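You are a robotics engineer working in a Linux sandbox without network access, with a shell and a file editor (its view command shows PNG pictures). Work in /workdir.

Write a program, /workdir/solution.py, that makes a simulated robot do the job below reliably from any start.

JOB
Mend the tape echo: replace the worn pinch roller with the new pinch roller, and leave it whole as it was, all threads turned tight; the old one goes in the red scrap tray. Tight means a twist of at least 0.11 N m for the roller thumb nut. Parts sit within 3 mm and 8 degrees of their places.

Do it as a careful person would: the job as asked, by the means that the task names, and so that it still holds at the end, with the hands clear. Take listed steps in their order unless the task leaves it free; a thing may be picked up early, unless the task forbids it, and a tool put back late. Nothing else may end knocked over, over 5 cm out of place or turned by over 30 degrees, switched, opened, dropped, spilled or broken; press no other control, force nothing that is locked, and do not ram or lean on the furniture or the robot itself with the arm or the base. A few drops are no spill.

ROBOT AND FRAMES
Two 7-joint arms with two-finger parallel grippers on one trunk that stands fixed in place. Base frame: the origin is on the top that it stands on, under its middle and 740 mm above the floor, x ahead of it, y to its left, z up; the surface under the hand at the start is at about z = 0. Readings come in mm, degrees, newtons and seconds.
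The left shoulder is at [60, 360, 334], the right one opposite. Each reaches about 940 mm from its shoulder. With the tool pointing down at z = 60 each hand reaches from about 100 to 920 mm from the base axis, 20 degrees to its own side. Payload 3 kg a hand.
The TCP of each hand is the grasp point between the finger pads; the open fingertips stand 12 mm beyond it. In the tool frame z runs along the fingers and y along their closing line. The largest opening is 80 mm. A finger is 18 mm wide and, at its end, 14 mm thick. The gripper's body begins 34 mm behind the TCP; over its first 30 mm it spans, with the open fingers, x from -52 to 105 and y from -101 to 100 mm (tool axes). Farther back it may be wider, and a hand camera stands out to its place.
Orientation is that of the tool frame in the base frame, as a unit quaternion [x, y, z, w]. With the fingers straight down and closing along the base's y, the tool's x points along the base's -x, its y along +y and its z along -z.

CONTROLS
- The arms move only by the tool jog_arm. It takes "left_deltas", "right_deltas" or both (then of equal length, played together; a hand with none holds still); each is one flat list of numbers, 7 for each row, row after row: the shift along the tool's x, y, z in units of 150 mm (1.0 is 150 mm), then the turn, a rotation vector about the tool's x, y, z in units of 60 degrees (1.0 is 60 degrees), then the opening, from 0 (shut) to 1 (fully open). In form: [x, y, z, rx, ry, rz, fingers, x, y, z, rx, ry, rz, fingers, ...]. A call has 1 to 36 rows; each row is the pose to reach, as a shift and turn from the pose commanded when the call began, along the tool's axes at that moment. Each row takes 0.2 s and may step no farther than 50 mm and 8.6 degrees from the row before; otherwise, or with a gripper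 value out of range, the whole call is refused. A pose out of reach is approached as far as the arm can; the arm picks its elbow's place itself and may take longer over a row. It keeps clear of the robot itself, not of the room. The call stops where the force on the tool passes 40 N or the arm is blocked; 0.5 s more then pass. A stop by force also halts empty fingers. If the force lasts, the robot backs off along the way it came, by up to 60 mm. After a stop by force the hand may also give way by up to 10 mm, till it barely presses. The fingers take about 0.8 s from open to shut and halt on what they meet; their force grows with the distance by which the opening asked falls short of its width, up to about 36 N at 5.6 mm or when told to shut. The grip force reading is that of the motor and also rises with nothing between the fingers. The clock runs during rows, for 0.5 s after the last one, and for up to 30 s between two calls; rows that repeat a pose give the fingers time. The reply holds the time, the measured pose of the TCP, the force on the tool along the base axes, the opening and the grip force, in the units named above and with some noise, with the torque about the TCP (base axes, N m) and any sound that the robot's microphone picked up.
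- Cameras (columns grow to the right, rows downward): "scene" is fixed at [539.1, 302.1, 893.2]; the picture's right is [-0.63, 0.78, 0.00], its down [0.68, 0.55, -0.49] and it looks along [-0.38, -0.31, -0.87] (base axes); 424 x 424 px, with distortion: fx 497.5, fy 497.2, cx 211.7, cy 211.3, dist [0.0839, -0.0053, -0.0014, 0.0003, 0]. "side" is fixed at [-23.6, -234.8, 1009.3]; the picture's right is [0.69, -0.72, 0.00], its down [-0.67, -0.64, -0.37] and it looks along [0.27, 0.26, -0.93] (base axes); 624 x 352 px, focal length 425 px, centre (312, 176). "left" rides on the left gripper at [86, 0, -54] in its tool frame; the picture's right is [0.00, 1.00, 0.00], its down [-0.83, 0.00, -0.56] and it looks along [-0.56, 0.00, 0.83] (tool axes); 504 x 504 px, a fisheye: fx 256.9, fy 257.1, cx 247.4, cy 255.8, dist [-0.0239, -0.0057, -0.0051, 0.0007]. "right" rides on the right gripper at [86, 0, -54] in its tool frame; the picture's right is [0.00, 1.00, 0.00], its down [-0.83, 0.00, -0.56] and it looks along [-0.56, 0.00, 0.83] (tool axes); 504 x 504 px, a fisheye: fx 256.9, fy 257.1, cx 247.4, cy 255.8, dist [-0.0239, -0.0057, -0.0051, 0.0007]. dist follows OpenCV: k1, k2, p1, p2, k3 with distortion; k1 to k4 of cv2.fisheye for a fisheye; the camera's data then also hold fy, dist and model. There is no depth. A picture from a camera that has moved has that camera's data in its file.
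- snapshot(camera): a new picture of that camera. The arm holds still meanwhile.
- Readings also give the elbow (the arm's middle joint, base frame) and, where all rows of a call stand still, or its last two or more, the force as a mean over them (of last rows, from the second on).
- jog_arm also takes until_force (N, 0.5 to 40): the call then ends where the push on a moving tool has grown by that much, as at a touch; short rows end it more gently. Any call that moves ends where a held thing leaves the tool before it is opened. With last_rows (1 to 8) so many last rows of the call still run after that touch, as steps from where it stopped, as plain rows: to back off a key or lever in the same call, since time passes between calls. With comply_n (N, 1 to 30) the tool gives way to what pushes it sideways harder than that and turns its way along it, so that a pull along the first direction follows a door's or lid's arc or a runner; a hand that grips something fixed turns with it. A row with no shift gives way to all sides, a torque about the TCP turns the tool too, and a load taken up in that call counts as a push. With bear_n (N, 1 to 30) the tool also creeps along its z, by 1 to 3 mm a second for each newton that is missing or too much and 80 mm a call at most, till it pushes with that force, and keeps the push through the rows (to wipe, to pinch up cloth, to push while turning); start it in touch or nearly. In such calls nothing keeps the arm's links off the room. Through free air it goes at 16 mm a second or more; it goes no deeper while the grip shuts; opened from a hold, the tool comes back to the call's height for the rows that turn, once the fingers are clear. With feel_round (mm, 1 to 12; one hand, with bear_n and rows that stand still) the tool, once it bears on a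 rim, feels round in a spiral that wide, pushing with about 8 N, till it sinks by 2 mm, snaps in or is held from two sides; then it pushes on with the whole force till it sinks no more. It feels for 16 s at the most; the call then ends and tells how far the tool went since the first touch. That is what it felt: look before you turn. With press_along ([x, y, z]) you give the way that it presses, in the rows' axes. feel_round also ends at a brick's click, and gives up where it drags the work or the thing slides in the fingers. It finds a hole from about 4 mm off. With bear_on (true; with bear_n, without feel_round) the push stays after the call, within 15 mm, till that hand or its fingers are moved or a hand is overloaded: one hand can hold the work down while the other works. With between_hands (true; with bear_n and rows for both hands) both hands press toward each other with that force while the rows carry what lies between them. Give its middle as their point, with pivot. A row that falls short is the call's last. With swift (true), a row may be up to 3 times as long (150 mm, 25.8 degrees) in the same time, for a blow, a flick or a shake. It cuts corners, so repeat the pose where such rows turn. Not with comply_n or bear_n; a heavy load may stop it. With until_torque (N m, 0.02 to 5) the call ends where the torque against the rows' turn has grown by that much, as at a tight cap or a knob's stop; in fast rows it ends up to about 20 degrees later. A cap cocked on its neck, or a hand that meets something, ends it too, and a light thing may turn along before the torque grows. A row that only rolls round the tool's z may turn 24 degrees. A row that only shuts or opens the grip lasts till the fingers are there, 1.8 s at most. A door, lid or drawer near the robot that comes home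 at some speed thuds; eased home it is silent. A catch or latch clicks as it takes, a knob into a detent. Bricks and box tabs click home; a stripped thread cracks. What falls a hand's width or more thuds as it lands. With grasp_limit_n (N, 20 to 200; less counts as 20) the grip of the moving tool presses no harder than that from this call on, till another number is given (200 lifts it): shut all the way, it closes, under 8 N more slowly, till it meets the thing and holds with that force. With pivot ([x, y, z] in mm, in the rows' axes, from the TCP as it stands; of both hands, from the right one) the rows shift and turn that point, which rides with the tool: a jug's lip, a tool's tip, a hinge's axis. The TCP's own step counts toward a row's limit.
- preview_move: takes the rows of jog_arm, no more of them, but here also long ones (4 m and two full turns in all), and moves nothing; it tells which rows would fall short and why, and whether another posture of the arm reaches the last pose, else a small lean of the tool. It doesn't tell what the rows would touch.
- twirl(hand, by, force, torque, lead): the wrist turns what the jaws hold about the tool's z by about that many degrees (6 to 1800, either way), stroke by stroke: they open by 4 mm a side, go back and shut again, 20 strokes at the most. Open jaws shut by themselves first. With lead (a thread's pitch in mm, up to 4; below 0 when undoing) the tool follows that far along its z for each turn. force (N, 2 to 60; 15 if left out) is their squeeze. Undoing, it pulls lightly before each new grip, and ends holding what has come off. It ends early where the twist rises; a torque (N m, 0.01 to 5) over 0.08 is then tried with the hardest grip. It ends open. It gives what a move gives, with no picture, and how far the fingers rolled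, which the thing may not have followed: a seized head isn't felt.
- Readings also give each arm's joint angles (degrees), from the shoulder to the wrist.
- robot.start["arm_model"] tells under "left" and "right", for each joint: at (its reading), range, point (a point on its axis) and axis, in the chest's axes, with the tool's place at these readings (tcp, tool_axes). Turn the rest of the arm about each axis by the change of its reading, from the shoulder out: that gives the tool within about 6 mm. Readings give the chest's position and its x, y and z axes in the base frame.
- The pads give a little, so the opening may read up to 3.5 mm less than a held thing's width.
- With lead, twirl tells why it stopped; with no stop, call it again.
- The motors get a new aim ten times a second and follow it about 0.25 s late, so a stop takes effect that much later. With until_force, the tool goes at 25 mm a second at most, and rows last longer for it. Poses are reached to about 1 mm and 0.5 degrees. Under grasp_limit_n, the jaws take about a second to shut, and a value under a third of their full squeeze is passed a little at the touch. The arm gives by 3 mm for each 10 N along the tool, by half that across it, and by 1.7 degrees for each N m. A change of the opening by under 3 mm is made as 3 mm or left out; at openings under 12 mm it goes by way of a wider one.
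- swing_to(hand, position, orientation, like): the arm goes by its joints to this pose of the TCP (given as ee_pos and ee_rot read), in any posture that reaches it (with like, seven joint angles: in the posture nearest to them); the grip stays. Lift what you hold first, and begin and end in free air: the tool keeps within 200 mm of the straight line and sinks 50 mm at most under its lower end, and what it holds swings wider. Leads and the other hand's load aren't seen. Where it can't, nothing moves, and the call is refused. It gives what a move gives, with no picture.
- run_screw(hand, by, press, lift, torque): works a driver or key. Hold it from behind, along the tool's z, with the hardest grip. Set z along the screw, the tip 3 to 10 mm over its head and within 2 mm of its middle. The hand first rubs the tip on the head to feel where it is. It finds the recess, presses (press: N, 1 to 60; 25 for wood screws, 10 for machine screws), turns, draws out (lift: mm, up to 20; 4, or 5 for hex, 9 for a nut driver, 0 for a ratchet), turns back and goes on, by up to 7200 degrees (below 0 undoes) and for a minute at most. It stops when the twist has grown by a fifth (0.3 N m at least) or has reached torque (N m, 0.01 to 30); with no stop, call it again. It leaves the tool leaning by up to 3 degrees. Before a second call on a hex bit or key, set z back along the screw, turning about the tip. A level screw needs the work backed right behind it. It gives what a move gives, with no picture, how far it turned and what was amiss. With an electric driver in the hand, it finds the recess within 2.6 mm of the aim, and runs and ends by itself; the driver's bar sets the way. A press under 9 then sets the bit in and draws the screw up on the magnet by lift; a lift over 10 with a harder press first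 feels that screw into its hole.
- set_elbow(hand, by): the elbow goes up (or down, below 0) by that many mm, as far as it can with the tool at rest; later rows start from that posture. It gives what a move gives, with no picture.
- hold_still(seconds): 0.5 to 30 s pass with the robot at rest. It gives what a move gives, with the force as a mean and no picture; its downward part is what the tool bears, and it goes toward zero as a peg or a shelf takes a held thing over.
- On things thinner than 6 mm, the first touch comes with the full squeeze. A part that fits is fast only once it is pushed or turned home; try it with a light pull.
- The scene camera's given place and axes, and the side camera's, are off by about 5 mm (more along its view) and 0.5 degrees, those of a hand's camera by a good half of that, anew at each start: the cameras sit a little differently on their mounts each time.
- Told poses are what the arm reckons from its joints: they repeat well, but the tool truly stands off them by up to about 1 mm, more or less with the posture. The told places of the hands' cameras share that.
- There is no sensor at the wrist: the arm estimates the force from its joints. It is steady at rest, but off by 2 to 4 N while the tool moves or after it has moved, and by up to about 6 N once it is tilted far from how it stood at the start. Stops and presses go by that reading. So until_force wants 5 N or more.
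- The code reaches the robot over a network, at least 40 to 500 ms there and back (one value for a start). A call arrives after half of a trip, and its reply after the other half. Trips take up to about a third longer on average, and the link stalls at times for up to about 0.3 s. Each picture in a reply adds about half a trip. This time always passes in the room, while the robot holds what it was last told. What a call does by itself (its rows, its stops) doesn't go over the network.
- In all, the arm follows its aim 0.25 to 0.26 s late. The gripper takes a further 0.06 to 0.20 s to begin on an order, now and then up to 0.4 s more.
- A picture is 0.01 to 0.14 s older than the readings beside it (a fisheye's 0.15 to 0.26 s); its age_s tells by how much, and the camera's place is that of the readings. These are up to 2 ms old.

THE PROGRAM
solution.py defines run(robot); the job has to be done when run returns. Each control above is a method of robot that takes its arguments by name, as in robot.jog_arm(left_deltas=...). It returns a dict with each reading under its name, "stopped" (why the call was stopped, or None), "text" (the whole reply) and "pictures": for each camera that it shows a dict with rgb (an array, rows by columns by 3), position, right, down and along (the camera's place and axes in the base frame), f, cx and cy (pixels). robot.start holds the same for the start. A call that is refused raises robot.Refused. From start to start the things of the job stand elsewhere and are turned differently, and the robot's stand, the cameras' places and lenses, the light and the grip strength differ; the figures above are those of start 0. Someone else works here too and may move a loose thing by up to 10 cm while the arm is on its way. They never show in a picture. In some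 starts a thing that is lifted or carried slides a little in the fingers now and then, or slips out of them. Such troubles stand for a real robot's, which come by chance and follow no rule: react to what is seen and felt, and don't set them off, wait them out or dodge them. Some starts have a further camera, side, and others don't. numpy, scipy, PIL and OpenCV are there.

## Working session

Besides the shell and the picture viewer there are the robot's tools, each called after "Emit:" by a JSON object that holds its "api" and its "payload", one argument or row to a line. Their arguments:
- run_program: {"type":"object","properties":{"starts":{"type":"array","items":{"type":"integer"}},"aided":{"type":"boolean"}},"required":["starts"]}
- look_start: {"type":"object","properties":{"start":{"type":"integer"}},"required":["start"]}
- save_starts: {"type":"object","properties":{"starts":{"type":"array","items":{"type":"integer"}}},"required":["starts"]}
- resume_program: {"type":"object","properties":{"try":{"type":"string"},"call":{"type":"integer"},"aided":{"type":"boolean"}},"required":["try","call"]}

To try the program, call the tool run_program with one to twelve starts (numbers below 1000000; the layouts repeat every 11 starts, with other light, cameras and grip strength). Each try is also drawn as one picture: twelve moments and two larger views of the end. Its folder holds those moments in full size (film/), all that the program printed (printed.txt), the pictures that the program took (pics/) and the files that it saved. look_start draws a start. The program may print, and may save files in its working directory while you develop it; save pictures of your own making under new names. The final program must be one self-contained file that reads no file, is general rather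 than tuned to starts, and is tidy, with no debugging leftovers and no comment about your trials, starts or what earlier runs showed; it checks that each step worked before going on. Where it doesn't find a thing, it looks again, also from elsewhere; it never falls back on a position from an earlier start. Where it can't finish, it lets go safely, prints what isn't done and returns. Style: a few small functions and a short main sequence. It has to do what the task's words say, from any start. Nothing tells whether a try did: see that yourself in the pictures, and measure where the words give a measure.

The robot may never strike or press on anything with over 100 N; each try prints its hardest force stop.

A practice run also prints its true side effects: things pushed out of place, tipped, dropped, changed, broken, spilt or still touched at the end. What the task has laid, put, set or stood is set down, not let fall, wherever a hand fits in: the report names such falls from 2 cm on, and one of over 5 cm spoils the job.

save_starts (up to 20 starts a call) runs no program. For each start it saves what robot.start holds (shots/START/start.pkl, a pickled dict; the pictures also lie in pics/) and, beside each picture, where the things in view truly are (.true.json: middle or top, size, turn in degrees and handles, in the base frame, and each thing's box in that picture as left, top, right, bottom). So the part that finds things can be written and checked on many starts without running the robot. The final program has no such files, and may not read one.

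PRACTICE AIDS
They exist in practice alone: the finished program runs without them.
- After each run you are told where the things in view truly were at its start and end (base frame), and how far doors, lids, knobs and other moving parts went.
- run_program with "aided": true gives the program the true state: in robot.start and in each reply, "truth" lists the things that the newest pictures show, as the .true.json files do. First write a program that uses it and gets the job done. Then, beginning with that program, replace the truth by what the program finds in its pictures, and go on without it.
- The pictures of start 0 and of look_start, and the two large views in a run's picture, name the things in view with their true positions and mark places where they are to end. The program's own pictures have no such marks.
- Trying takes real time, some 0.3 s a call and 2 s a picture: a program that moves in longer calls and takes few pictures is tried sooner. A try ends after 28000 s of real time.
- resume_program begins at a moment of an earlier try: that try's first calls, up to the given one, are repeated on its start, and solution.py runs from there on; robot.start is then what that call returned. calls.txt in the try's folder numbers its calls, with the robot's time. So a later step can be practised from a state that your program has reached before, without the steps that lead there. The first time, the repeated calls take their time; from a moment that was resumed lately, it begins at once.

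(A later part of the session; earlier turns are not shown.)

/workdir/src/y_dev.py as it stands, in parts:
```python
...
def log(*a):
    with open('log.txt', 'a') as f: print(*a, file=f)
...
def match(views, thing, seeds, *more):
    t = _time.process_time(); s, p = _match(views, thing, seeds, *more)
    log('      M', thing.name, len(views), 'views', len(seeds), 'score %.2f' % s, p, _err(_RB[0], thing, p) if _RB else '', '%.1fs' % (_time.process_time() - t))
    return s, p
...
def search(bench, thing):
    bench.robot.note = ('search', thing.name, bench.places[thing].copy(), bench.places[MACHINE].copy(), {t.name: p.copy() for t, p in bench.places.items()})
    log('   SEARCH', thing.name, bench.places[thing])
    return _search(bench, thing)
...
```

Emit:
{"api": "run_program", "payload": {
  "starts": [70,71,72,73,74,75,76,77,78,79,80,81],
  "aided": true
}}

```text
start 70: the program ran to its end; ended at 1378 s after 813 calls; force stops 0; side effects: none; picture: runs/016_start70/film.png
truly, at the start (base frame, mm): tape echo middle [270.0, 69.0, 55.0], turned -75.0 degrees; new pinch roller middle [173.0, -266.0, 8.0], turned -114.0 degrees; green roller hood middle [272.0, 2.0, 101.0], turned -75.0 degrees; red scrap tray inside top [254.0, 391.0, 4.0], turned -103.0 degrees; pen pot middle [560.0, 520.0, 49.0], turned -71.0 degrees; duct tape middle [570.0, -330.0, 24.0], turned -105.0 degrees; tape echo leaflet middle [590.0, 159.0, 133.0], turned -85.0 degrees; enamel mug middle [400.0, -400.0, 40.0], turned -102.0 degrees
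truly, at the end (base frame, mm): tape echo middle [270.0, 69.0, 55.0], turned -75.0 degrees; new pinch roller middle [173.0, -266.0, 8.0], turned -114.0 degrees; white roller washer middle [266.0, 1.0, 96.0], turned -75.0 degrees; roller thumb nut middle [299.0, 44.0, 72.0], turned -78.0 degrees; green roller hood middle [485.0, -269.0, 38.0], turned 37.0 degrees; worn pinch roller middle [266.0, 1.0, 84.0], turned -75.0 degrees; red scrap tray inside top [254.0, 391.0, 4.0], turned -103.0 degrees
Stopped: the thumb nut does not get to its place. Not done: thumb nut off, washer off, worn roller into the tray, new roller on, washer on, thumb nut on and tight, hood on.

start 71: the program ran to its end; ended at 650 s after 309 calls; force stops 0; side effects: none; picture: runs/016_start71/film.png
truly, at the start (base frame, mm): tape echo middle [223.0, -35.0, 55.0], turned -92.0 degrees; new pinch roller middle [294.0, -244.0, 8.0], turned -51.0 degrees; green roller hood middle [204.0, -100.0, 101.0], turned -92.0 degrees; red scrap tray inside top [247.0, 264.0, 4.0], turned -108.0 degrees; enamel mug middle [400.0, -500.0, 40.0], turned -102.0 degrees; tape echo leaflet middle [483.0, -48.0, 133.0], turned -94.0 degrees; duct tape middle [570.0, -430.0, 24.0], turned -105.0 degrees
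truly, at the end (base frame, mm): tape echo middle [223.0, -35.0, 55.0], turned -92.0 degrees; new pinch roller middle [294.0, -244.0, 8.0], turned -51.0 degrees; white roller washer middle [198.0, -99.0, 96.0], turned -92.0 degrees; roller thumb nut middle [198.0, -100.0, 107.0], turned -92.0 degrees; green roller hood middle [269.0, -93.0, 110.0], turned -103.0 degrees; worn pinch roller middle [198.0, -99.0, 84.0], turned -92.0 degrees; red scrap tray inside top [247.0, 264.0, 4.0], turned -108.0 degrees
Stopped: the hood does not get to its place. Not done: hood off, thumb nut off, washer off, worn roller into the tray, new roller on, washer on, thumb nut on and tight, hood on.

start 72: the program ran to its end; ended at 1595 s after 710 calls; force stops 0; side effects: none; picture: runs/016_start72/film.png
truly, at the start (base frame, mm): tape echo middle [214.0, 14.0, 55.0], turned -100.0 degrees; new pinch roller middle [250.0, -244.0, 8.0], turned -177.0 degrees; green roller hood middle [187.0, -48.0, 101.0], turned -100.0 degrees; red scrap tray inside top [211.0, 255.0, 4.0], turned -102.0 degrees; tape echo leaflet middle [509.0, -64.0, 133.0], turned -104.0 degrees; duct tape middle [570.0, -430.0, 24.0], turned -105.0 degrees; pen pot middle [560.0, 420.0, 49.0], turned -71.0 degrees
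truly, at the end (base frame, mm): tape echo middle [214.0, 14.0, 55.0], turned -100.0 degrees; new pinch roller middle [250.0, -244.0, 8.0], turned -177.0 degrees; white roller washer middle [181.0, -47.0, 96.0], turned -100.0 degrees; roller thumb nut middle [181.0, -47.0, 107.0], turned -100.0 degrees; green roller hood middle [301.0, -336.0, 38.0], turned -2.0 degrees; worn pinch roller middle [181.0, -47.0, 84.0], turned -100.0 degrees; red scrap tray inside top [211.0, 255.0, 4.0], turned -102.0 degrees
Stopped: the hood does not get to its place. Not done: hood off, thumb nut off, washer off, worn roller into the tray, new roller on, washer on, thumb nut on and tight, hood on.

start 73: the program ran to its end; ended at 3026 s after 1625 calls; force stops 0; side effects: none; picture: runs/016_start73/film.png
truly, at the start (base frame, mm): tape echo middle [294.0, -243.0, 55.0], turned -85.0 degrees; new pinch roller middle [206.0, -556.0, 8.0], turned 21.0 degrees; green roller hood middle [283.0, -310.0, 101.0], turned -85.0 degrees; red scrap tray inside top [187.0, -2.0, 4.0], turned -63.0 degrees; tape echo leaflet middle [596.0, -281.0, 133.0], turned -90.0 degrees; duct tape middle [570.0, -630.0, 24.0], turned -105.0 degrees; enamel mug middle [400.0, -700.0, 40.0], turned -102.0 degrees; pen pot middle [560.0, 220.0, 49.0], turned -71.0 degrees
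truly, at the end (base frame, mm): 
Stopped: the new roller does not get to its place. Not done: new roller on, washer on, thumb nut on and tight, hood on.

start 74: the program ran to its end; ended at 1617 s after 970 calls; force stops 1, the hardest at 42 N; side effects: none; picture: runs/016_start74/film.png
truly, at the start (base frame, mm): tape echo middle [265.0, 26.0, 55.0], turned -107.0 degrees; new pinch roller middle [380.0, -255.0, 8.0], turned -75.0 degrees; green roller hood middle [231.0, -31.0, 101.0], turned -107.0 degrees; red scrap tray inside top [246.0, 323.0, 4.0], turned -127.0 degrees; duct tape middle [570.0, -380.0, 24.0], turned -105.0 degrees; tape echo leaflet middle [561.0, 6.0, 133.0], turned -98.0 degrees; enamel mug middle [400.0, -450.0, 40.0], turned -102.0 degrees
truly, at the end (base frame, mm): tape echo middle [265.0, 26.0, 55.0], turned -107.0 degrees; new pinch roller middle [380.0, -255.0, 8.0], turned -75.0 degrees; white roller washer middle [225.0, -29.0, 96.0], turned -107.0 degrees; roller thumb nut middle [225.0, -29.0, 107.0], turned -107.0 degrees; green roller hood middle [152.0, -141.0, 38.0], turned -17.0 degrees; worn pinch roller middle [225.0, -29.0, 84.0], turned -107.0 degrees; red scrap tray inside top [246.0, 323.0, 4.0], turned -127.0 degrees
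Stopped: the hood does not get to its place. Not done: hood off, thumb nut off, washer off, worn roller into the tray, new roller on, washer on, thumb nut on and tight, hood on.

start 75: the program ran to its end; ended at 1619 s after 701 calls; force stops 0; side effects: none; picture: runs/016_start75/film.png
truly, at the start (base frame, mm): tape echo middle [284.0, -148.0, 55.0], turned -82.0 degrees; new pinch roller middle [121.0, -70.0, 8.0], turned 126.0 degrees; green roller hood middle [277.0, -215.0, 101.0], turned -82.0 degrees; red scrap tray inside top [93.0, 150.0, 4.0], turned -92.0 degrees; tape echo leaflet middle [542.0, -30.0, 133.0], turned -87.0 degrees; duct tape middle [520.0, -480.0, 24.0], turned -105.0 degrees; enamel mug middle [350.0, -550.0, 40.0], turned -102.0 degrees
truly, at the end (base frame, mm): tape echo middle [284.0, -148.0, 55.0], turned -82.0 degrees; new pinch roller middle [272.0, -216.0, 84.0], turned 126.0 degrees; green roller hood middle [278.0, -215.0, 101.0], turned -82.0 degrees; worn pinch roller middle [93.0, 149.0, 12.0], turned -83.0 degrees; red scrap tray inside top [93.0, 151.0, 4.0], turned -92.0 degrees

start 76: the program ran to its end; ended at 1325 s after 737 calls; force stops 0; side effects: none; picture: runs/016_start76/film.png
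truly, at the start (base frame, mm): tape echo middle [285.0, -99.0, 55.0], turned -68.0 degrees; new pinch roller middle [224.0, -381.0, 8.0], turned 20.0 degrees; green roller hood middle [294.0, -165.0, 101.0], turned -68.0 degrees; red scrap tray inside top [199.0, 195.0, 4.0], turned -103.0 degrees; tape echo leaflet middle [563.0, -184.0, 133.0], turned -88.0 degrees; enamel mug middle [350.0, -600.0, 40.0], turned -102.0 degrees; pen pot middle [510.0, 320.0, 49.0], turned -71.0 degrees; duct tape middle [520.0, -530.0, 24.0], turned -105.0 degrees
truly, at the end (base frame, mm): tape echo middle [285.0, -99.0, 55.0], turned -68.0 degrees; new pinch roller middle [224.0, -381.0, 8.0], turned 20.0 degrees; white roller washer middle [289.0, -167.0, 96.0], turned -68.0 degrees; roller thumb nut middle [289.0, -167.0, 107.0], turned -68.0 degrees; green roller hood middle [463.0, -381.0, 38.0], turned 108.0 degrees; worn pinch roller middle [289.0, -167.0, 84.0], turned -68.0 degrees; red scrap tray inside top [199.0, 195.0, 4.0], turned -103.0 degrees
Stopped: the hood does not get to its place. Not done: hood off, thumb nut off, washer off, worn roller into the tray, new roller on, washer on, thumb nut on and tight, hood on.

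start 77: the program ran to its end; ended at 1360 s after 607 calls; force stops 1, the hardest at 81 N; side effects: none; picture: runs/016_start77/film.png
truly, at the start (base frame, mm): tape echo middle [210.0, -76.0, 55.0], turned -102.0 degrees; new pinch roller middle [260.0, -285.0, 8.0], turned 143.0 degrees; green roller hood middle [181.0, -136.0, 101.0], turned -102.0 degrees; red scrap tray inside top [310.0, 207.0, 4.0], turned -76.0 degrees; tape echo leaflet middle [529.0, 24.0, 133.0], turned -91.0 degrees; duct tape middle [520.0, -480.0, 24.0], turned -105.0 degrees; enamel mug middle [350.0, -550.0, 40.0], turned -102.0 degrees
truly, at the end (base frame, mm): tape echo middle [210.0, -76.0, 55.0], turned -102.0 degrees; new pinch roller middle [174.0, -135.0, 84.0], turned 153.0 degrees; green roller hood middle [181.0, -136.0, 101.0], turned -103.0 degrees; worn pinch roller middle [310.0, 208.0, 12.0], turned -105.0 degrees; red scrap tray inside top [311.0, 208.0, 4.0], turned -76.0 degrees

start 78: the program ran to its end; ended at 1263 s after 753 calls; force stops 8, the hardest at 54 N; side effects: none; picture: runs/016_start78/film.png
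truly, at the start (base frame, mm): tape echo middle [246.0, 23.0, 55.0], turned -74.0 degrees; new pinch roller middle [204.0, -281.0, 8.0], turned 53.0 degrees; green roller hood middle [248.0, -44.0, 101.0], turned -74.0 degrees; red scrap tray inside top [274.0, 339.0, 4.0], turned -101.0 degrees; duct tape middle [520.0, -380.0, 24.0], turned -105.0 degrees; tape echo leaflet middle [560.0, 70.0, 133.0], turned -89.0 degrees; pen pot middle [510.0, 470.0, 49.0], turned -71.0 degrees; enamel mug middle [350.0, -450.0, 40.0], turned -102.0 degrees; red scrap tray middle [274.0, 339.0, 18.0], turned -101.0 degrees
truly, at the end (base frame, mm): tape echo middle [246.0, 23.0, 55.0], turned -74.0 degrees; new pinch roller middle [204.0, -281.0, 8.0], turned 53.0 degrees; white roller washer middle [301.0, 49.0, 76.0], turned -42.0 degrees; roller thumb nut middle [317.0, -8.0, 78.0], turned 110.0 degrees; green roller hood middle [326.0, -190.0, 38.0], turned -75.0 degrees; worn pinch roller middle [252.0, 65.0, 70.0], turned -77.0 degrees; red scrap tray inside top [274.0, 339.0, 4.0], turned -101.0 degrees
Stopped: the worn roller does not get to its place. Not done: worn roller into the tray, new roller on, washer on, thumb nut on and tight, hood on.

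start 79: the program ran to its end; ended at 3123 s after 1762 calls; force stops 0; side effects: none; picture: runs/016_start79/film.png
truly, at the start (base frame, mm): tape echo middle [271.0, 105.0, 55.0], turned -84.0 degrees; new pinch roller middle [116.0, 8.0, 8.0], turned -71.0 degrees; green roller hood middle [262.0, 39.0, 101.0], turned -84.0 degrees; red scrap tray inside top [246.0, 380.0, 4.0], turned -91.0 degrees; tape echo leaflet middle [513.0, 77.0, 133.0], turned -89.0 degrees; pen pot middle [510.0, 520.0, 49.0], turned -71.0 degrees
truly, at the end (base frame, mm): 
Stopped: the new roller does not get to its place. Not done: new roller on, washer on, thumb nut on and tight, hood on.

start 80: the program ran to its end; ended at 1915 s after 1050 calls; force stops 0; side effects: none; picture: runs/016_start80/film.png
truly, at the start (base frame, mm): tape echo middle [288.0, -97.0, 55.0], turned -119.0 degrees; new pinch roller middle [431.0, -325.0, 8.0], turned -70.0 degrees; green roller hood middle [243.0, -146.0, 101.0], turned -119.0 degrees; red scrap tray inside top [278.0, 183.0, 4.0], turned -74.0 degrees; enamel mug middle [400.0, -600.0, 40.0], turned -102.0 degrees; duct tape middle [570.0, -530.0, 24.0], turned -105.0 degrees; tape echo leaflet middle [599.0, -102.0, 133.0], turned -96.0 degrees
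truly, at the end (base frame, mm): tape echo middle [288.0, -97.0, 55.0], turned -119.0 degrees; new pinch roller middle [431.0, -325.0, 8.0], turned -70.0 degrees; white roller washer middle [291.0, -124.0, 71.0], turned -120.0 degrees; roller thumb nut middle [313.0, -169.0, 78.0], turned -117.0 degrees; green roller hood middle [396.0, 99.0, 38.0], turned -119.0 degrees; worn pinch roller middle [237.0, -144.0, 84.0], turned -118.0 degrees; red scrap tray inside top [278.0, 183.0, 4.0], turned -74.0 degrees
Stopped: the washer does not get to its place. Not done: washer off, worn roller into the tray, new roller on, washer on, thumb nut on and tight, hood on.

start 81: the program ran to its end; ended at 1138 s after 633 calls; force stops 0; side effects: none; picture: runs/016_start81/film.png
truly, at the start (base frame, mm): tape echo middle [270.0, 69.0, 55.0], turned -75.0 degrees; new pinch roller middle [173.0, -266.0, 8.0], turned -114.0 degrees; green roller hood middle [272.0, 2.0, 101.0], turned -75.0 degrees; red scrap tray inside top [254.0, 391.0, 4.0], turned -103.0 degrees; tape echo leaflet middle [590.0, 159.0, 133.0], turned -85.0 degrees; pen pot middle [560.0, 520.0, 49.0], turned -71.0 degrees
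truly, at the end (base frame, mm): tape echo middle [270.0, 69.0, 55.0], turned -75.0 degrees; new pinch roller middle [173.0, -266.0, 8.0], turned -114.0 degrees; white roller washer middle [266.0, 1.0, 96.0], turned -75.0 degrees; roller thumb nut middle [266.0, 1.0, 107.0], turned -75.0 degrees; green roller hood middle [415.0, -240.0, 39.0], turned -154.0 degrees; worn pinch roller middle [266.0, 1.0, 84.0], turned -75.0 degrees; red scrap tray inside top [254.0, 391.0, 4.0], turned -103.0 degrees
Stopped: the hood does not get to its place. Not done: hood off, thumb nut off, washer off, worn roller into the tray, new roller on, washer on, thumb nut on and tight, hood on.
```

```bash
cd /workdir; cat > tmp/ev.py <<'E'
import re,sys,glob
for f in sorted(glob.glob(f'/workdir/runs/{sys.argv[1]}/log.txt')):
    out=[];n=0
    for l in open(f):
        m=re.match(r'(\d+) ',l)
        if m: n=int(m[1])
        if l.startswith('   DROP'): out.append('\n  %d DROP %s:'%(n,l.split()[1]))
        elif l.startswith('   RESULT'):
            m=re.search(r'(WRONG|right) \[([^\]]*)\] lean (\d+) true \[([^\]]*)\] (\d+)',l)
            s='%s(l%s t%s z%.0f)'%('W' if m[1]=='WRONG' else 'ok',m[3],m[5],float(m[4].split(',')[2]))
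            out.append(s)
        elif l.startswith('   LEG'):
            m=re.search(r'LEG (\w+).* (left|right) cost (\S+) \[([^\]]*)\] \[([^\]]*)\]',l); out.append('%s%s%.0f/%s>%s'%(m[1][:2],m[2][0].upper(),float(m[3]),m[4].split()[4].rstrip('.'),m[5].split()[4].rstrip('.')))
        elif 'take>grip' in l and ' op ' in l and 'let_go' not in l: out.append('g%.0f'%float(re.search(r' op (\S+)',l)[1]))
        elif 'NOTFOUND' in l: out.append('NOTFOUND')
    print(f.split('/')[-2]); 
    for line in ' '.join(out).split('\n'): print(line[:int(sys.argv[2]) if len(sys.argv)>2 else 260])
E
python tmp/ev.py "016_*" 200
```

```text
016_start70
hoR1/0>0 g21 
  22 DROP hood: ok(l0 t0 z102) hoR1/0>0 g21 
  51 DROP hood: ok(l0 t0 z102) hoR1/0>0 g21 
  80 DROP hood: W(l53 t90 z38) hoR1/45>-15 W(l68 t90 z38) hoR1/45>-15 g21 ok(l0 t0 z38) thR0/0>0 g24 
  169 DROP thumb: W(l22 t157 z72) thR1/-15>0 W(l28 t157 z72) thR1/-15>0 W(l22 t157 z72) thR1/-15>0 W(l33 t157 z72) thR1/-15>0 W(l26 t157 z72) thR1/-15>0 W(l29 t157 z72) thR1/-15>0 W(l31 t158 z72) thR1
016_start71
hoL2/0>0 g21 
  25 DROP hood: ok(l0 t0 z102) hoL2/0>0 g21 
  65 DROP hood: W(l37 t90 z110) hoL2/-15>45 hoL2/-30>45 hoL3/-30>45 W(l103 t90 z110) hoL2/-15>45 hoL2/-30>45 W(l40 t90 z110) hoL2/-15>45 hoL2/-30>45 hoL2/-30>45 g0 W(l61 t90 z110) hoL2/-15>45 hoL2/-30
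016_start72
hoL2/0>0 g21 
  25 DROP hood: W(l76 t153 z39) hoL9/-15>45 W(l95 t153 z39) hoL5/0>45 W(l89 t153 z39) hoL5/0>45 W(l75 t153 z39) hoL5/0>45 W(l89 t153 z39) hoL5/0>45 W(l87 t153 z39) hoL5/-15>45 W(l97 t146 z38) hoL4/15>
016_start73
hoL1/0>0 g21 
  25 DROP hood: ok(l0 t8 z107) hoL1/0>0 g21 thL0/0>0 g23 
  82 DROP thumb: ok(l16 t22 z72) thL2/-15>0 g23 waL0/0>0 g25 
  138 DROP washer: ok(l0 t180 z72) waL1/0>0 g26 woL1/0>0 g37 
  192 DROP worn: ok(l0 t0 z84) woL1/0>0 g37 
  231 DROP worn: ok(l0 t0 z84) woL1/0>0 g37 
  268 DROP worn: ok(l0 t0 z84) woL1/0>0 g37 
  306 DROP worn: ok(l0 t0 z84) woL1/0>0 g37 neR2/-30>-30 g37 
  365 DROP new: ok(l0 t0 z8) neR2/-30>-30 g37 neL0/0>0 g37 
  416 DROP new: ok(l0 t0 z80) neL0/0>0 g37 
  452 DROP new: ok(l35 t41 z80) neL3/30>0 g36 neL0/0>0 g36 
  533 DROP new: W(l0 t1 z80) neL0/0>0 W(l22 t1 z80) g0 W(l16 t1 z80) neL0/0>0 W(l14 t1 z80) g0 W(l17 t1 z80) neL0/0>0 W(l23 t1 z80) g0 W(l19 t1 z80) neL0/0>0 W(l35 t1 z80) g0 W(l0 t1 z80) neL0/0>0 W(l
016_start74
hoL1/0>0 g21 
  25 DROP hood: W(l86 t146 z38) hoL6/0>45 W(l91 t146 z38) hoL6/0>45 W(l88 t146 z38) hoL5/0>45 W(l86 t146 z38) hoL4/0>45 W(l91 t146 z38) hoR8/-30>-45 W(l90 t146 z38) hoR8/-15>-45 W(l72 t146 z38) hoL8/1
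016_start75
hoL2/0>0 g21 thL0/0>0 g24 waL0/0>0 g25 
  67 DROP washer: ok(l0 t0 z96) waL0/0>0 g25 
  103 DROP washer: ok(l0 t180 z76) waL0/0>0 g26 
  132 DROP washer: ok(l0 t180 z76) waL0/0>0 g27 woL1/0>0 g36 
  179 DROP worn: ok(l0 t0 z80) woL1/0>0 g36 
  208 DROP worn: ok(l0 t0 z80) woL1/0>0 g37 
  237 DROP worn: ok(l0 t0 z80) woL1/0>0 g37 woR1/0>0 g37 neL0/0>0 g37 neL0/0>0 g37 waL0/0>0 g27 thL0/0>0 g24 hoL0/0>0 g21 
  391 DROP hood: ok(l0 t0 z38) hoL0/0>0 g21 
  420 DROP hood: W(l38 t90 z46) hoR2/45>-15 W(l75 t90 z46) hoR2/45>-15 W(l90 t90 z46) hoR2/45>-15 W(l90 t90 z46) hoR2/45>-15 W(l90 t90 z46) hoR2/45>-15 g21 hoR1/45>-15 g21 hoR2/45>-30 g21 hoL2/0>0 g21
  655 DROP hood: ok(l0 t0 z38) hoL2/0>0 g21
016_start76
hoL1/0>0 g21 
  25 DROP hood: ok(l0 t0 z102) hoL1/0>0 g21 
  65 DROP hood: ok(l0 t0 z102) hoL1/0>0 g21 
  105 DROP hood: ok(l0 t0 z102) hoL1/0>0 g21 
  141 DROP hood: ok(l0 t4 z103) hoL1/0>0 g21 
  177 DROP hood: W(l82 t146 z38) hoR6/-15>-45 W(l91 t146 z38) hoR4/0>-45 W(l27 t146 z38) hoR4/15>-45 W(l89 t146 z38) hoR4/15>-45 W(l76 t146 z38) hoR4/15>-45 W(l89 t146 z38) hoR4/15>-45 W(l71 t146 z38)
016_start77
hoL1/0>0 g21 
  25 DROP hood: ok(l0 t0 z100) hoL1/0>0 g21 
  62 DROP hood: ok(l0 t0 z102) hoL1/0>0 g21 
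  99 DROP hood: ok(l0 t11 z107) hoL1/0>0 ok(l0 t11 z105) hoL1/0>0 ok(l12 t11 z105) hoL1/0>0 g21 hoL1/0>0 g22 thL0/0>0 g25 waL0/0>0 g26 woL1/0>0 g36 woR1/0>0 g37 
  304 DROP worn: ok(l0 t0 z8) woR1/-15>-15 g37 neL1/0>0 g37 
  356 DROP new: ok(l0 t0 z8) neL1/0>0 g37 waL0/0>0 g26 thL0/0>0 g25 
  433 DROP thumb: W(l30 t158 z72) thL3/-15>0 g23 thL0/0>0 g24 thL3/-45>45 g25 thL3/-45>30 g25 thL1/-30>30 g24 thL0/0>0 g24 hoL0/0>0 g21
016_start78
hoL1/0>0 g21 
  25 DROP hood: ok(l0 t0 z102) hoL1/0>0 g21 thL0/0>0 g24 waL0/0>0 g27 woR1/0>0 g37 
  115 DROP worn: ok(l0 t0 z84) woR1/0>0 g37 
  144 DROP worn: ok(l0 t0 z70) woR2/0>0 ok(l0 t0 z70) woR2/0>0 W(l39 t0 z70) woR2/0>0 W(l39 t0 z70) woR2/0>0 W(l42 t0 z70) woR2/0>0 W(l38 t0 z70) woR2/0>0 W(l40 t0 z70) woR2/0>0 W(l46 t0 z70) woR2/0>0
016_start79
hoL1/0>0 g21 
  25 DROP hood: W(l41 t0 z100) hoL1/0>0 g21 
  54 DROP hood: W(l92 t0 z102) hoL1/0>0 g21 thR0/0>0 g25 waR0/0>0 g27 
  127 DROP washer: ok(l0 t0 z96) waR0/0>0 g25 
  156 DROP washer: ok(l20 t22 z71) waR6/0>0 ok(l22 t22 z71) waR6/0>0 ok(l19 t21 z71) waR6/0>0 W(l19 t21 z71) waR5/0>0 W(l0 t21 z71) waR6/0>0 g25 woR1/0>0 g36 neR1/0>0 g37 
  327 DROP new: ok(l0 t0 z8) neR1/0>0 g37 
  356 DROP new: W(l0 t0 z8) neR1/0>0 W(l0 t0 z8) g0 W(l0 t0 z8) neR2/0>0 W(l0 t0 z8) g0 W(l0 t0 z8) neR2/0>0 W(l0 t0 z8) g0 W(l0 t0 z8) neR2/0>0 W(l0 t0 z8) g0 W(l0 t0 z8) neR2/0>0 W(l0 t0 z8) g0 W(l0
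016_start80
hoL1/0>0 g21 
  25 DROP hood: ok(l0 t0 z102) hoL1/0>0 g21 
  54 DROP hood: W(l0 t8 z112) hoL1/0>0 g21 
  83 DROP hood: W(l88 t26 z113) hoL1/0>0 g21 hoL1/0>0 g21 hoL1/0>0 g21 hoL1/0>0 g21 hoL1/0>0 g21 hoL1/0>0 g21 ok(l0 t0 z38) thL0/0>0 g24 
  256 DROP thumb: ok(l0 t180 z74) thL1/0>0 g25 
  285 DROP thumb: ok(l0 t180 z74) thL1/0>0 g25 
  314 DROP thumb: ok(l0 t180 z74) thL1/0>0 thL1/0>0 thL1/0>0 g25 
  353 DROP thumb: W(l35 t57 z75) thL2/15>-15 g23 waL0/0>0 g26 
  407 DROP washer: ok(l20 t10 z74) waL2/-15>0 g0 ok(l20 t20 z71) waL6/0>0 ok(l14 t20 z71) waL4/-15>0 ok(l18 t20 z71) waL6/-15>0 W(l11 t20 z71) waL5/0>0 W(l62 t20 z71) waL5/0>0 W(l14 t20 z71) waL5/0>0 
016_start81
hoR1/0>0 g21 
  22 DROP hood: ok(l0 t0 z102) hoL1/0>0 g21 
  58 DROP hood: W(l89 t153 z39) hoL5/-45>45 W(l95 t153 z39) hoR4/-15>45 W(l98 t153 z39) hoR4/30>-30 W(l98 t153 z39) hoR3/-15>45 W(l43 t153 z39) hoR6/30>-45 W(l97 t153 z39) hoR4/30>-30 W(l72 t153 z39) 
```

```bash
cd /workdir; ls; ls src tmp; wc -l src/*; cat mk.sh
```

```text
__pycache__
kin.py
lib0.py
mk.sh
pics
probe.py
runs
shots
solution.py
src
src_013
src_old
start0
tmp
viz.py
src:
a_head.py
b_things.py
c_sight.py
d_arm.py
e_bench.py
f_find.py
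g_plan.py
h_job.py
y_dev.py

tmp:
a.png
all_left.png
all_right.png
all_scene.png
all_side.png
b.png
b_things_old.py
c.png
c_sight_old.py
cal.pkl
cal1.py
cal2.py
cal3.py
cal_b.pkl
cal_c.pkl
cand.py
drops.py
e2.py
e3.pkl
e3.py
e4.py
e5.pkl
e5.py
ev.py
ev1.pkl
ev1.py
exp.py
fake.py
index.pkl
index.py
l2.py
lg.sh
lib1.py
lib2.py
log.txt
m1.py
m2.py
m3.py
m4.py
ms.py
probe_base.py
s1.py
sight0.py
slide.py
v1.py
   68 src/a_head.py
   77 src/b_things.py
   68 src/c_sight.py
  139 src/d_arm.py
   80 src/e_bench.py
  120 src/f_find.py
  121 src/g_plan.py
  162 src/h_job.py
   78 src/y_dev.py
  913 total
#!/bin/bash
# usage: mk.sh dev|final [extra file]
cd /workdir
case $1 in
 dev) cat src/[a-h]_*.py src/y_dev.py $2 > solution.py;;
 final) cat src/[a-h]_*.py > solution.py;;
esac
python -m py_compile solution.py && wc -l solution.py
```

```bash
cd /workdir; cat src/a_head.py src/b_things.py src/c_sight.py src/d_arm.py
```

```text
"""Replace the pinch roller of a tape echo.

Lengths are in mm and angles in degrees, in the base frame. A hand's pose is
[x, y, z, yaw, pitch]. A thing's place is [x, y, z, yaw, lean about x, lean about y],
where z is its foot's height before it leans about its middle.
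The machine's origin lies under the roller's spindle, with x toward its back.
"""
from collections import namedtuple
from contextlib import suppress
from functools import partial

import cv2
import numpy as np
from scipy.ndimage import maximum_filter1d
from scipy.spatial.transform import Rotation

DECK, COVER, SPINDLE_TOP, TRAY_FLOOR = 62, 72, 110, 4
LEAD, TIGHT = 1.0, 0.16
TRAVEL, PLAY = 145, 14
REST_POSTURE = [0, -42, 0, 112, 0, 110, 0]
UP = np.array([0, 0, 1.0])


class Trouble(Exception):
    """A step did not work."""


def wrapped(angle, period=360):
    return (angle + period / 2) % period - period / 2


def apart(a, b):
    return np.hypot(a[..., 0] - b[..., 0], a[..., 1] - b[..., 1])


def excess(amount):
    return np.maximum(0, amount) ** 2


def lattice(*values):
    return np.stack(np.meshgrid(*values, indexing="ij"), -1).reshape(-1, len(values)).astype(float)


def raised(pose, z):
    return np.array([*pose[:2], z, *pose[3:]])


def tool_axes(pose):
    """The fingers point down, leaning toward the heading yaw by pitch; the camera trails."""
    return Rotation.from_euler("ZY", pose[..., 3:] * [1, -1] + [0, 180], degrees=True)


def attitude(place):
    lean = Rotation.from_rotvec(place[..., [4, 5, 5]] * [1, 1, 0], degrees=True)
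    return lean * Rotation.from_rotvec(place[..., 3:4] * UP, degrees=True)


def leaning(place):
    return np.hypot(place[4], place[5])


def beside(place, x, y, z):
    """The place at x, y in the frame of an upright thing, at the height z."""
    return np.array([*(place[:2] + attitude(place).apply([x, y, 0])[:2]), z, place[3], 0, 0])


def middle(thing, place):
    return place[..., :3] + thing.height / 2 * UP


# ---------------------------------------------------------------- the things

# red over green, green over blue, and lightness against the surroundings
GREEN, RED, BRASS, RUST = (-0.65, 0.62, 0), (0.95, 0.1, 0), (0.33, 0.88, 0.1), (0.52, 0.76, 0)
BLACK, STEEL, WHITE = (0.05, 0.05, -0.25), (0.05, 0.25, 0.1), (0.08, 0.25, 0.2)


class Thing:
    """Boxes (x0, x1, y0, y1, top) that it fills, and a sketch of its edges. A part also has a
    width in the fingers, the TCP's height over its foot, and its foot's height on the machine."""

    def __init__(self, name, boxes, sketch=(), width=0, grip=0, seat=0, round=False):
        self.name, self.boxes, self.sketch = name, np.array(boxes), np.array([row for rows in sketch for row in rows])
        self.width, self.grip, self.seat, self.round = width, grip, seat, round
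        self.height, self.size = self.boxes[:, 4].max(), 1.5 * np.abs(self.boxes[:, :4]).max()


def polyline(*corners):
    return np.vstack([np.linspace(a, b, 7, endpoint=False) for a, b in zip(corners, corners[1:])] + [corners[-1]])


def oblong(x0, x1, y0, y1):
    return polyline((x0, y0, 0), (x1, y0, 0), (x1, y1, 0), (x0, y1, 0), (x0, y0, 0))


def circle(radius, count=24):
    angles = np.linspace(0, 2 * np.pi, count + 1)
    return radius / np.cos(np.pi / count) * np.c_[np.cos(angles), np.sin(angles), 0 * angles]


def strokes(line, colour, face, wall=0):
    """For each piece of an edge: its ends, a spot farther in, the normals of its two faces, the spot's colour."""
    a, b = line[:-1], line[1:]
    spots = 0.36 * (a + b) + 0.28 * a.mean(axis=0)
    return np.stack(np.broadcast_arrays(a, b, spots, wall * np.cross(b - a, UP), face, colour), axis=1)


def prism(outline, foot, top, colour):
    return np.vstack([strokes(outline + z * UP, colour, up * UP, top - foot) for z, up in {foot: -1, top: 1}.items()])


def disc(name, radius, height, colour, hubs, **handling):
    """A disc is sketched as seen from x, with the two flanks of its wall."""
    flanks = np.vstack([strokes(polyline((0, y, 0), (0, y, height)), colour, (1, 0, 0)) for y in (-radius, radius)])
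    flanks[:, 2] = flanks[:, 2] * [0, 0.6, 1] + [0.8 * radius, 0, 0]
    rings = [strokes(line + z * UP, tone, up * UP) for z, up in ((0, -1), (height, 1))
             for line, tone in [(circle(3.3, 8), BLACK)] + [(circle(hub, 12), BRASS) for hub in hubs]]
    sketch = [prism(circle(radius), 0, height, colour), flanks, *rings]
    return Thing(name, [(*0.9 * radius * np.array([-1, 1, -1, 1]), height)], sketch, round=True, **handling)


NUT = disc("thumb nut", 13, 12, STEEL, [], width=24, grip=13.5, seat=101)
WASHER = disc("washer", 14, 8, WHITE, [], width=26, grip=13.5, seat=92)
WORN = disc("worn roller", 18.5, 16, RUST, [9], width=37, grip=14, seat=76)
NEW = disc("new roller", 18.5, 16, BLACK, [9], width=37, grip=14, seat=76)
HOOD = Thing("hood", [(-38, 38, -46, 46, 61), (-10, 10, -10, 10, 76)],
             [prism(oblong(-37, 37, -45, 45), 0, 59, GREEN), prism(circle(10.5, 16), 59, 76, BLACK)],
             width=22, grip=75, seat=DECK)
MACHINE = Thing("tape echo",
                [(-65, 121, -73, 202, DECK), (59, 107, -14, 184, COVER), (-27, 39, -42, 42, 68), (-80, -60, 35, 155, 45),
                 (0, 17, 66, 180, 80), (33, 39, 57, 63, 80), (33, 39, 183, 189, 80), (22, 28, -3, 3, 95),
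                 (-3, 3, -3, 3, SPINDLE_TOP)],
                [prism(oblong(-65, 121, -73, 202), DECK, DECK, STEEL), prism(oblong(-59, 115, -67, 196), DECK, DECK, STEEL),
                 prism(oblong(59, 106.5, -14, 183.5), DECK, COVER, RUST), prism(oblong(-26.5, 39, -41.5, 41.5), DECK, 68, STEEL)])
TRAY = Thing("tray", [(-51, 51, -51, 51, TRAY_FLOOR), (50, 55, -55, 55, 35), (-55, -50, -55, 55, 35),
                      (-55, 55, 50, 55, 35), (-55, 55, -55, -50, 35)],
             [prism(oblong(-55, 55, -55, 55), 0, 34, RED), prism(oblong(-51, 51, -51, 51), 34, TRAY_FLOOR, RED)])
LEAFLET = Thing("leaflet", [(0.73 * (top - 30), 210, -212, 212, top) for top in range(30, 271, 30)],
                [strokes(polyline((193, -210, 265), (0, -210, 0), (0, 0, 0), (0, 210, 0), (193, 210, 265)), WHITE, UP)])
PAD = polyline((-8.5, 41.4, -9.8), (-8.5, 49, -9.8), (-8.5, 49, 4.3), (10.3, 49, 4.3), (10.3, 41.4, 4.3))
PADS = Thing("open finger pads", [(0, 0, 0, 0, 0)], [strokes(PAD * [1, side, 1], BLACK, (-1, 0, 0)) for side in (1, -1)])
TRUNK = Thing("trunk", [(-120, 64, -25, 25, 107), (-45, 45, -45, 45, 50), (-80, 20, -22, 22, 900)])
ARM_BASE = Thing("arm base", [(-100, 75, -100, 100, 80), (-70, 70, -70, 70, 420)])
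CLUTTER = Thing("piece of something else", [(-15, 15, -15, 15, 100)])
ON_COVER = {NUT: 15, WASHER: 75, WORN: 145, NEW: 145}


# ---------------------------------------------------------------- seeing

def blur(image, sigma):
    return cv2.GaussianBlur(image, (0, 0), sigma)


class View:
    """A hand camera's picture as maps of edge direction and of colour, both freed of the lighting."""

    def __init__(self, picture, shift):
        self.lens, self.eye = picture, picture["position"] + shift
        self.axes = np.array([picture["right"], picture["down"], picture["along"]])
        rgb = blur(picture["rgb"].astype(np.float32), 1)
        dx, dy = cv2.Sobel(rgb, -1, 1, 0), cv2.Sobel(rgb, -1, 0, 1)
        xx, yy, xy = (dx * dx).sum(axis=2), (dy * dy).sum(axis=2), (dx * dy).sum(axis=2)
        usual = cv2.dilate(xx + yy, np.ones((3, 3))) + 3 * np.median((xx + yy)[100:400, 100:400])
        self.edges = np.dstack([(xx - yy) / usual, 2 * xy / usual])
        white_gripper = np.median(rgb[460:490, 200:300], axis=(0, 1))
        levels = np.log(rgb * white_gripper.mean() / white_gripper + 4)
        tint, light = -np.diff(levels, axis=2), levels.mean(axis=2)
        self.colours = np.dstack([tint / np.sqrt((tint ** 2).sum(axis=2, keepdims=True) + 0.1),
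                                  0.3 * np.tanh(2 * (light - blur(light, 20)))])

    def pixels(self, points):
        x, y, z = np.moveaxis(np.float32((points - self.eye) @ self.axes.T), -1, 0)
        lens, r = self.lens, np.hypot(x, y) + 1e-6
        angle = np.arctan2(r, z)
        scale = angle * np.polyval(np.float32([*lens["dist"][::-1], 1]), angle ** 2) / r
        return np.float32(np.stack([lens["f"] * x * scale + lens["cx"], lens["fy"] * y * scale + lens["cy"]], -1))

    def colours_at(self, points):
        return cv2.remap(self.colours, self.pixels(points), None, cv2.INTER_LINEAR, borderValue=(9, 9, 9))

    def likeness(self, thing, places, sigma):
        """For each place, how well the edges and colours of the thing would fit the picture."""
        turn, middles = attitude(places), middle(thing, places)
        if thing.round:
            x, y, _ = turn.inv().apply(self.eye - middles).T
            turn = turn * Rotation.from_rotvec(np.arctan2(y, x)[:, None] * UP)
        axes, eyes = turn.as_matrix(), turn.inv().apply(self.eye - middles)
        points = thing.sketch[:, :3] - thing.height / 2 * UP
        wall, face = (eyes @ thing.sketch[:, k].T > np.sum(points[:, 0] * thing.sketch[:, k], axis=1) for k in (3, 4))
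        a, b, spots = (points[:, k] @ axes.transpose(0, 2, 1) + middles[:, None] for k in range(3))
        a, b = self.pixels(a), self.pixels(b)
        edges = cv2.remap(blur(self.edges, sigma), (a + b) / 2, None, cv2.INTER_LINEAR) * np.hypot(1, sigma / 1.2)
        x, y = np.moveaxis(b - a, -1, 0)
        length = np.hypot(x, y) + 1e-6
        cos, sin, weights = (y * y - x * x) / length ** 2, -2 * x * y / length ** 2, (wall | face) * np.minimum(length, 4) + 1e-9
        weights *= 1.01 - sum(term * np.average(term, 1, weights, keepdims=True) for term in (cos, sin))
        alike = np.exp(-((self.colours_at(spots) - thing.sketch[:, 5]) ** 2).sum(axis=2) / 0.2)
        return np.average(edges[..., 0] * cos + edges[..., 1] * sin, 1, weights) + 0.5 * np.average(alike, 1, face + 1e-9)


def match(views, thing, seeds, spread, doubt=lambda places: 0):
    """Climb from the best seeds to the score and place that two of the views agree on most."""
    def scores(places, sigma):
        batches = np.array_split(places, len(places) // 3000 + 1)
        each = [np.concatenate([view.likeness(thing, batch, sigma) for batch in batches]) for view in views]
        return np.sort(each, axis=0)[-2:].mean(axis=0) - doubt(places)

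    best, chance = seeds[np.argsort(-scores(seeds, 2))[:16]], np.random.default_rng(0)
    for sigma, size in zip((2, 2, 1, 1, 1, 0.5, 0.5, 0.5, 0.5, 0.5), 0.73 ** np.arange(10)):
        tries = np.concatenate([[best], best + size * chance.normal(size=(40, *best.shape)) * spread])
        found = scores(tries.reshape(-1, 6), sigma).reshape(len(tries), -1)
        best = tries[found.argmax(axis=0), np.arange(len(best))]
    return found.max(), best[found.max(axis=0).argmax()]


# ---------------------------------------------------------------- the arms

def filled(way, step, turn):
    """The poses after the first, with more between them so that no step is too long."""
    poses = []
    for a, b in zip(way, way[1:]):
        count = max(1, np.linalg.norm((b - a)[:3]) / step, np.linalg.norm((b - a)[3:]) / turn)
        poses += list(np.linspace(a, b, int(np.ceil(count)) + 1)[1:])
    return poses


class Arm:
    def __init__(self, robot, side):
        model = robot.start["arm_model"][side]
        self.robot, self.side, self.reply = robot, side, robot.start
        self.shoulder = np.add(robot.start["chest position"], model["point"][0])
        self.roll_sign = -np.sign(np.dot(model["axis"][6], model["tool_axes"][2]))
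        self.roll_range = model["range"][6]
        self.opening, self.resting, self.heard, self.camera_shift = 80, False, "", np.zeros(3)
        self.take_reading()

    def read(self, name):
        return np.asarray(self.reply[f"{self.side}_{name}"], float)

    def bearing(self, place):
        return np.degrees(np.arctan2(place[1] - self.shoulder[1], place[0] - self.shoulder[0]))

    def take_reading(self):
        """Go on from the measured pose; the wrist joint tells the yaw's whole turns."""
        place, self.axes = self.read("ee_pos"), Rotation.from_quat(self.read("ee_rot"))
        x, y, _ = self.axes.as_matrix().T
        about = self.bearing(place) + self.roll_sign * self.read("joint angles")[6]
        yaw = about + wrapped(np.degrees(np.arctan2(-y[0], y[1])) - about)
        self.pose = np.array([*place, yaw, -np.degrees(np.arcsin(x[2]))])

    def rows(self, poses):
        rows, last = [], np.zeros(3)
        for pose in poses:
            turn = (self.axes.inv() * tool_axes(pose)).as_rotvec(degrees=True)
            if np.linalg.norm(turn - last) > 180:
                turn *= 1 - 360 / np.linalg.norm(turn)
            shift, last = self.axes.inv().apply(pose[:3] - self.pose[:3]), turn
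            rows += [*shift / 150, *turn / 60, self.opening / 80]
        return {f"{self.side}_deltas": [float(v) for v in rows]}

    def call(self, control, **arguments):
        self.reply = getattr(self.robot, control)(**arguments)
        self.resting = False
        self.heard += str(self.reply.get("heard", ""))
        self.take_reading()
        return self.reply["stopped"] or ""

    def follow(self, way, step=25, **options):
        """Move through the poses; False if the hand was stopped or fell short."""
        poses = filled([self.pose, *way], step, 7.5)
        for i in range(0, len(poses), 22):
            batch = poses[i:i + 22]
            stopped = self.call("jog_arm", **self.rows(batch), **options)
            if stopped or np.linalg.norm(self.pose[:3] - batch[-1][:3]) > 5:
                return False
            self.pose = (self.pose + batch[-1]) / 2
            self.axes = Rotation.concatenate([self.axes, tool_axes(batch[-1])]).mean()
        return True

    def lower(self, pose, step=5, force=12):
        """Feel the way to a pose; False if the hand met something. An early stop may be false."""
        for _ in range(2):
            if self.follow([pose], step, until_force=force):
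                return True
            if "changed by" not in (self.reply["stopped"] or "") or self.pose[2] < pose[2] + 8:
                break
        return False

    def press(self, force, **options):
        """Bear down, then ease off: under load the hand would spring on as it opens."""
        self.call("jog_arm", **self.rows([self.pose] * 8), bear_n=force, **options)
        if self.read("finger_force") > 10:
            self.call("jog_arm", **self.rows([self.pose] * 10), bear_n=2, comply_n=3)

    def grip(self, opening):
        self.opening = opening
        self.follow([self.pose, self.pose])

    def holds(self, part):
        return self.opening == 0 and self.read("finger_force") > 10 and -4 < self.read("opening") - part.width < 2.5

    def can_follow(self, way):
        poses = filled([self.pose, *way], 30, 10)
        poses = poses[::-(len(poses) // 36 + 1)][::-1]
        return "short" not in self.robot.preview_move(**self.rows(poses))["text"]

    def strain(self, poses):
        """0 for an easy pose, growing toward the ends of the reach and the wrist's roll."""
        along = tool_axes(poses).apply(UP)
        wrist = poses[:, :3] - 207 * along - self.shoulder
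        depth = np.sum(wrist * along, axis=1)
        span = np.hypot(np.linalg.norm(wrist - depth[:, None] * along, axis=1) - 88, depth)
        roll = self.roll_sign * (poses[:, 3] - self.bearing(poses[0]))
        spare = np.minimum(roll - self.roll_range[0], self.roll_range[1] - roll)
        return excess((330 - span) / 80) + excess((span - 630) / 65) + excess((40 - spare) / 25)

    def across(self, start, goal):
        """Closely spaced poses from start to goal, bent round the arm's own base."""
        poses = np.array([start, *filled([start, goal], 20, 7)])
        offset = poses[:, :2] - self.shoulder[:2]
        radius = np.linalg.norm(offset, axis=1)
        least = np.linspace(min(radius[0], 340), min(radius[-1], 340), len(poses))
        poses[:, :2] += offset * np.maximum(0, least / radius - 1)[:, None]
        return poses

    def lift_elbow(self):
        """The elbow wanders sideways over many moves, toward the walls and the trunk."""
        with suppress(self.robot.Refused):
            self.call("set_elbow", hand=self.side, by=300)

    def rest(self):
        """Stand high in front of the own shoulder, out of the other arm's way."""
        home = np.array([340, 1.08 * self.shoulder[1], 620, 0, 0])
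        for share in 0, 0.3, 0.3, 0.5, 0.5, 0.5:
            if self.resting:
                return
            self.follow([raised(self.pose, max(self.pose[2], 340))])
            if share:
                self.follow([self.pose + share * (raised(home, 400) - self.pose)])
            with suppress(self.robot.Refused):
                self.call("swing_to", hand=self.side, position=home[:3].tolist(), orientation=[0, 1, 0, 0], like=REST_POSTURE)
                self.resting = True

    def look(self):
        return View(self.robot.snapshot(camera=self.side)["pictures"][self.side], self.axes.apply(self.camera_shift))

    def calibrate(self):
        """At rest, learn from the open fingers in its picture how the camera sits on its mount."""
        tcp = np.array([*self.pose[:4], 0, 0])
        seeds = tcp + lattice(*[np.arange(-9, 10, 1.5)] * 3, [0], [0], [0])
        _, seen = match([self.look()], PADS, seeds, [1.5, 1.5, 1.5, 0, 0, 0])
        self.camera_shift = self.axes.inv().apply((tcp - seen)[:3])
```

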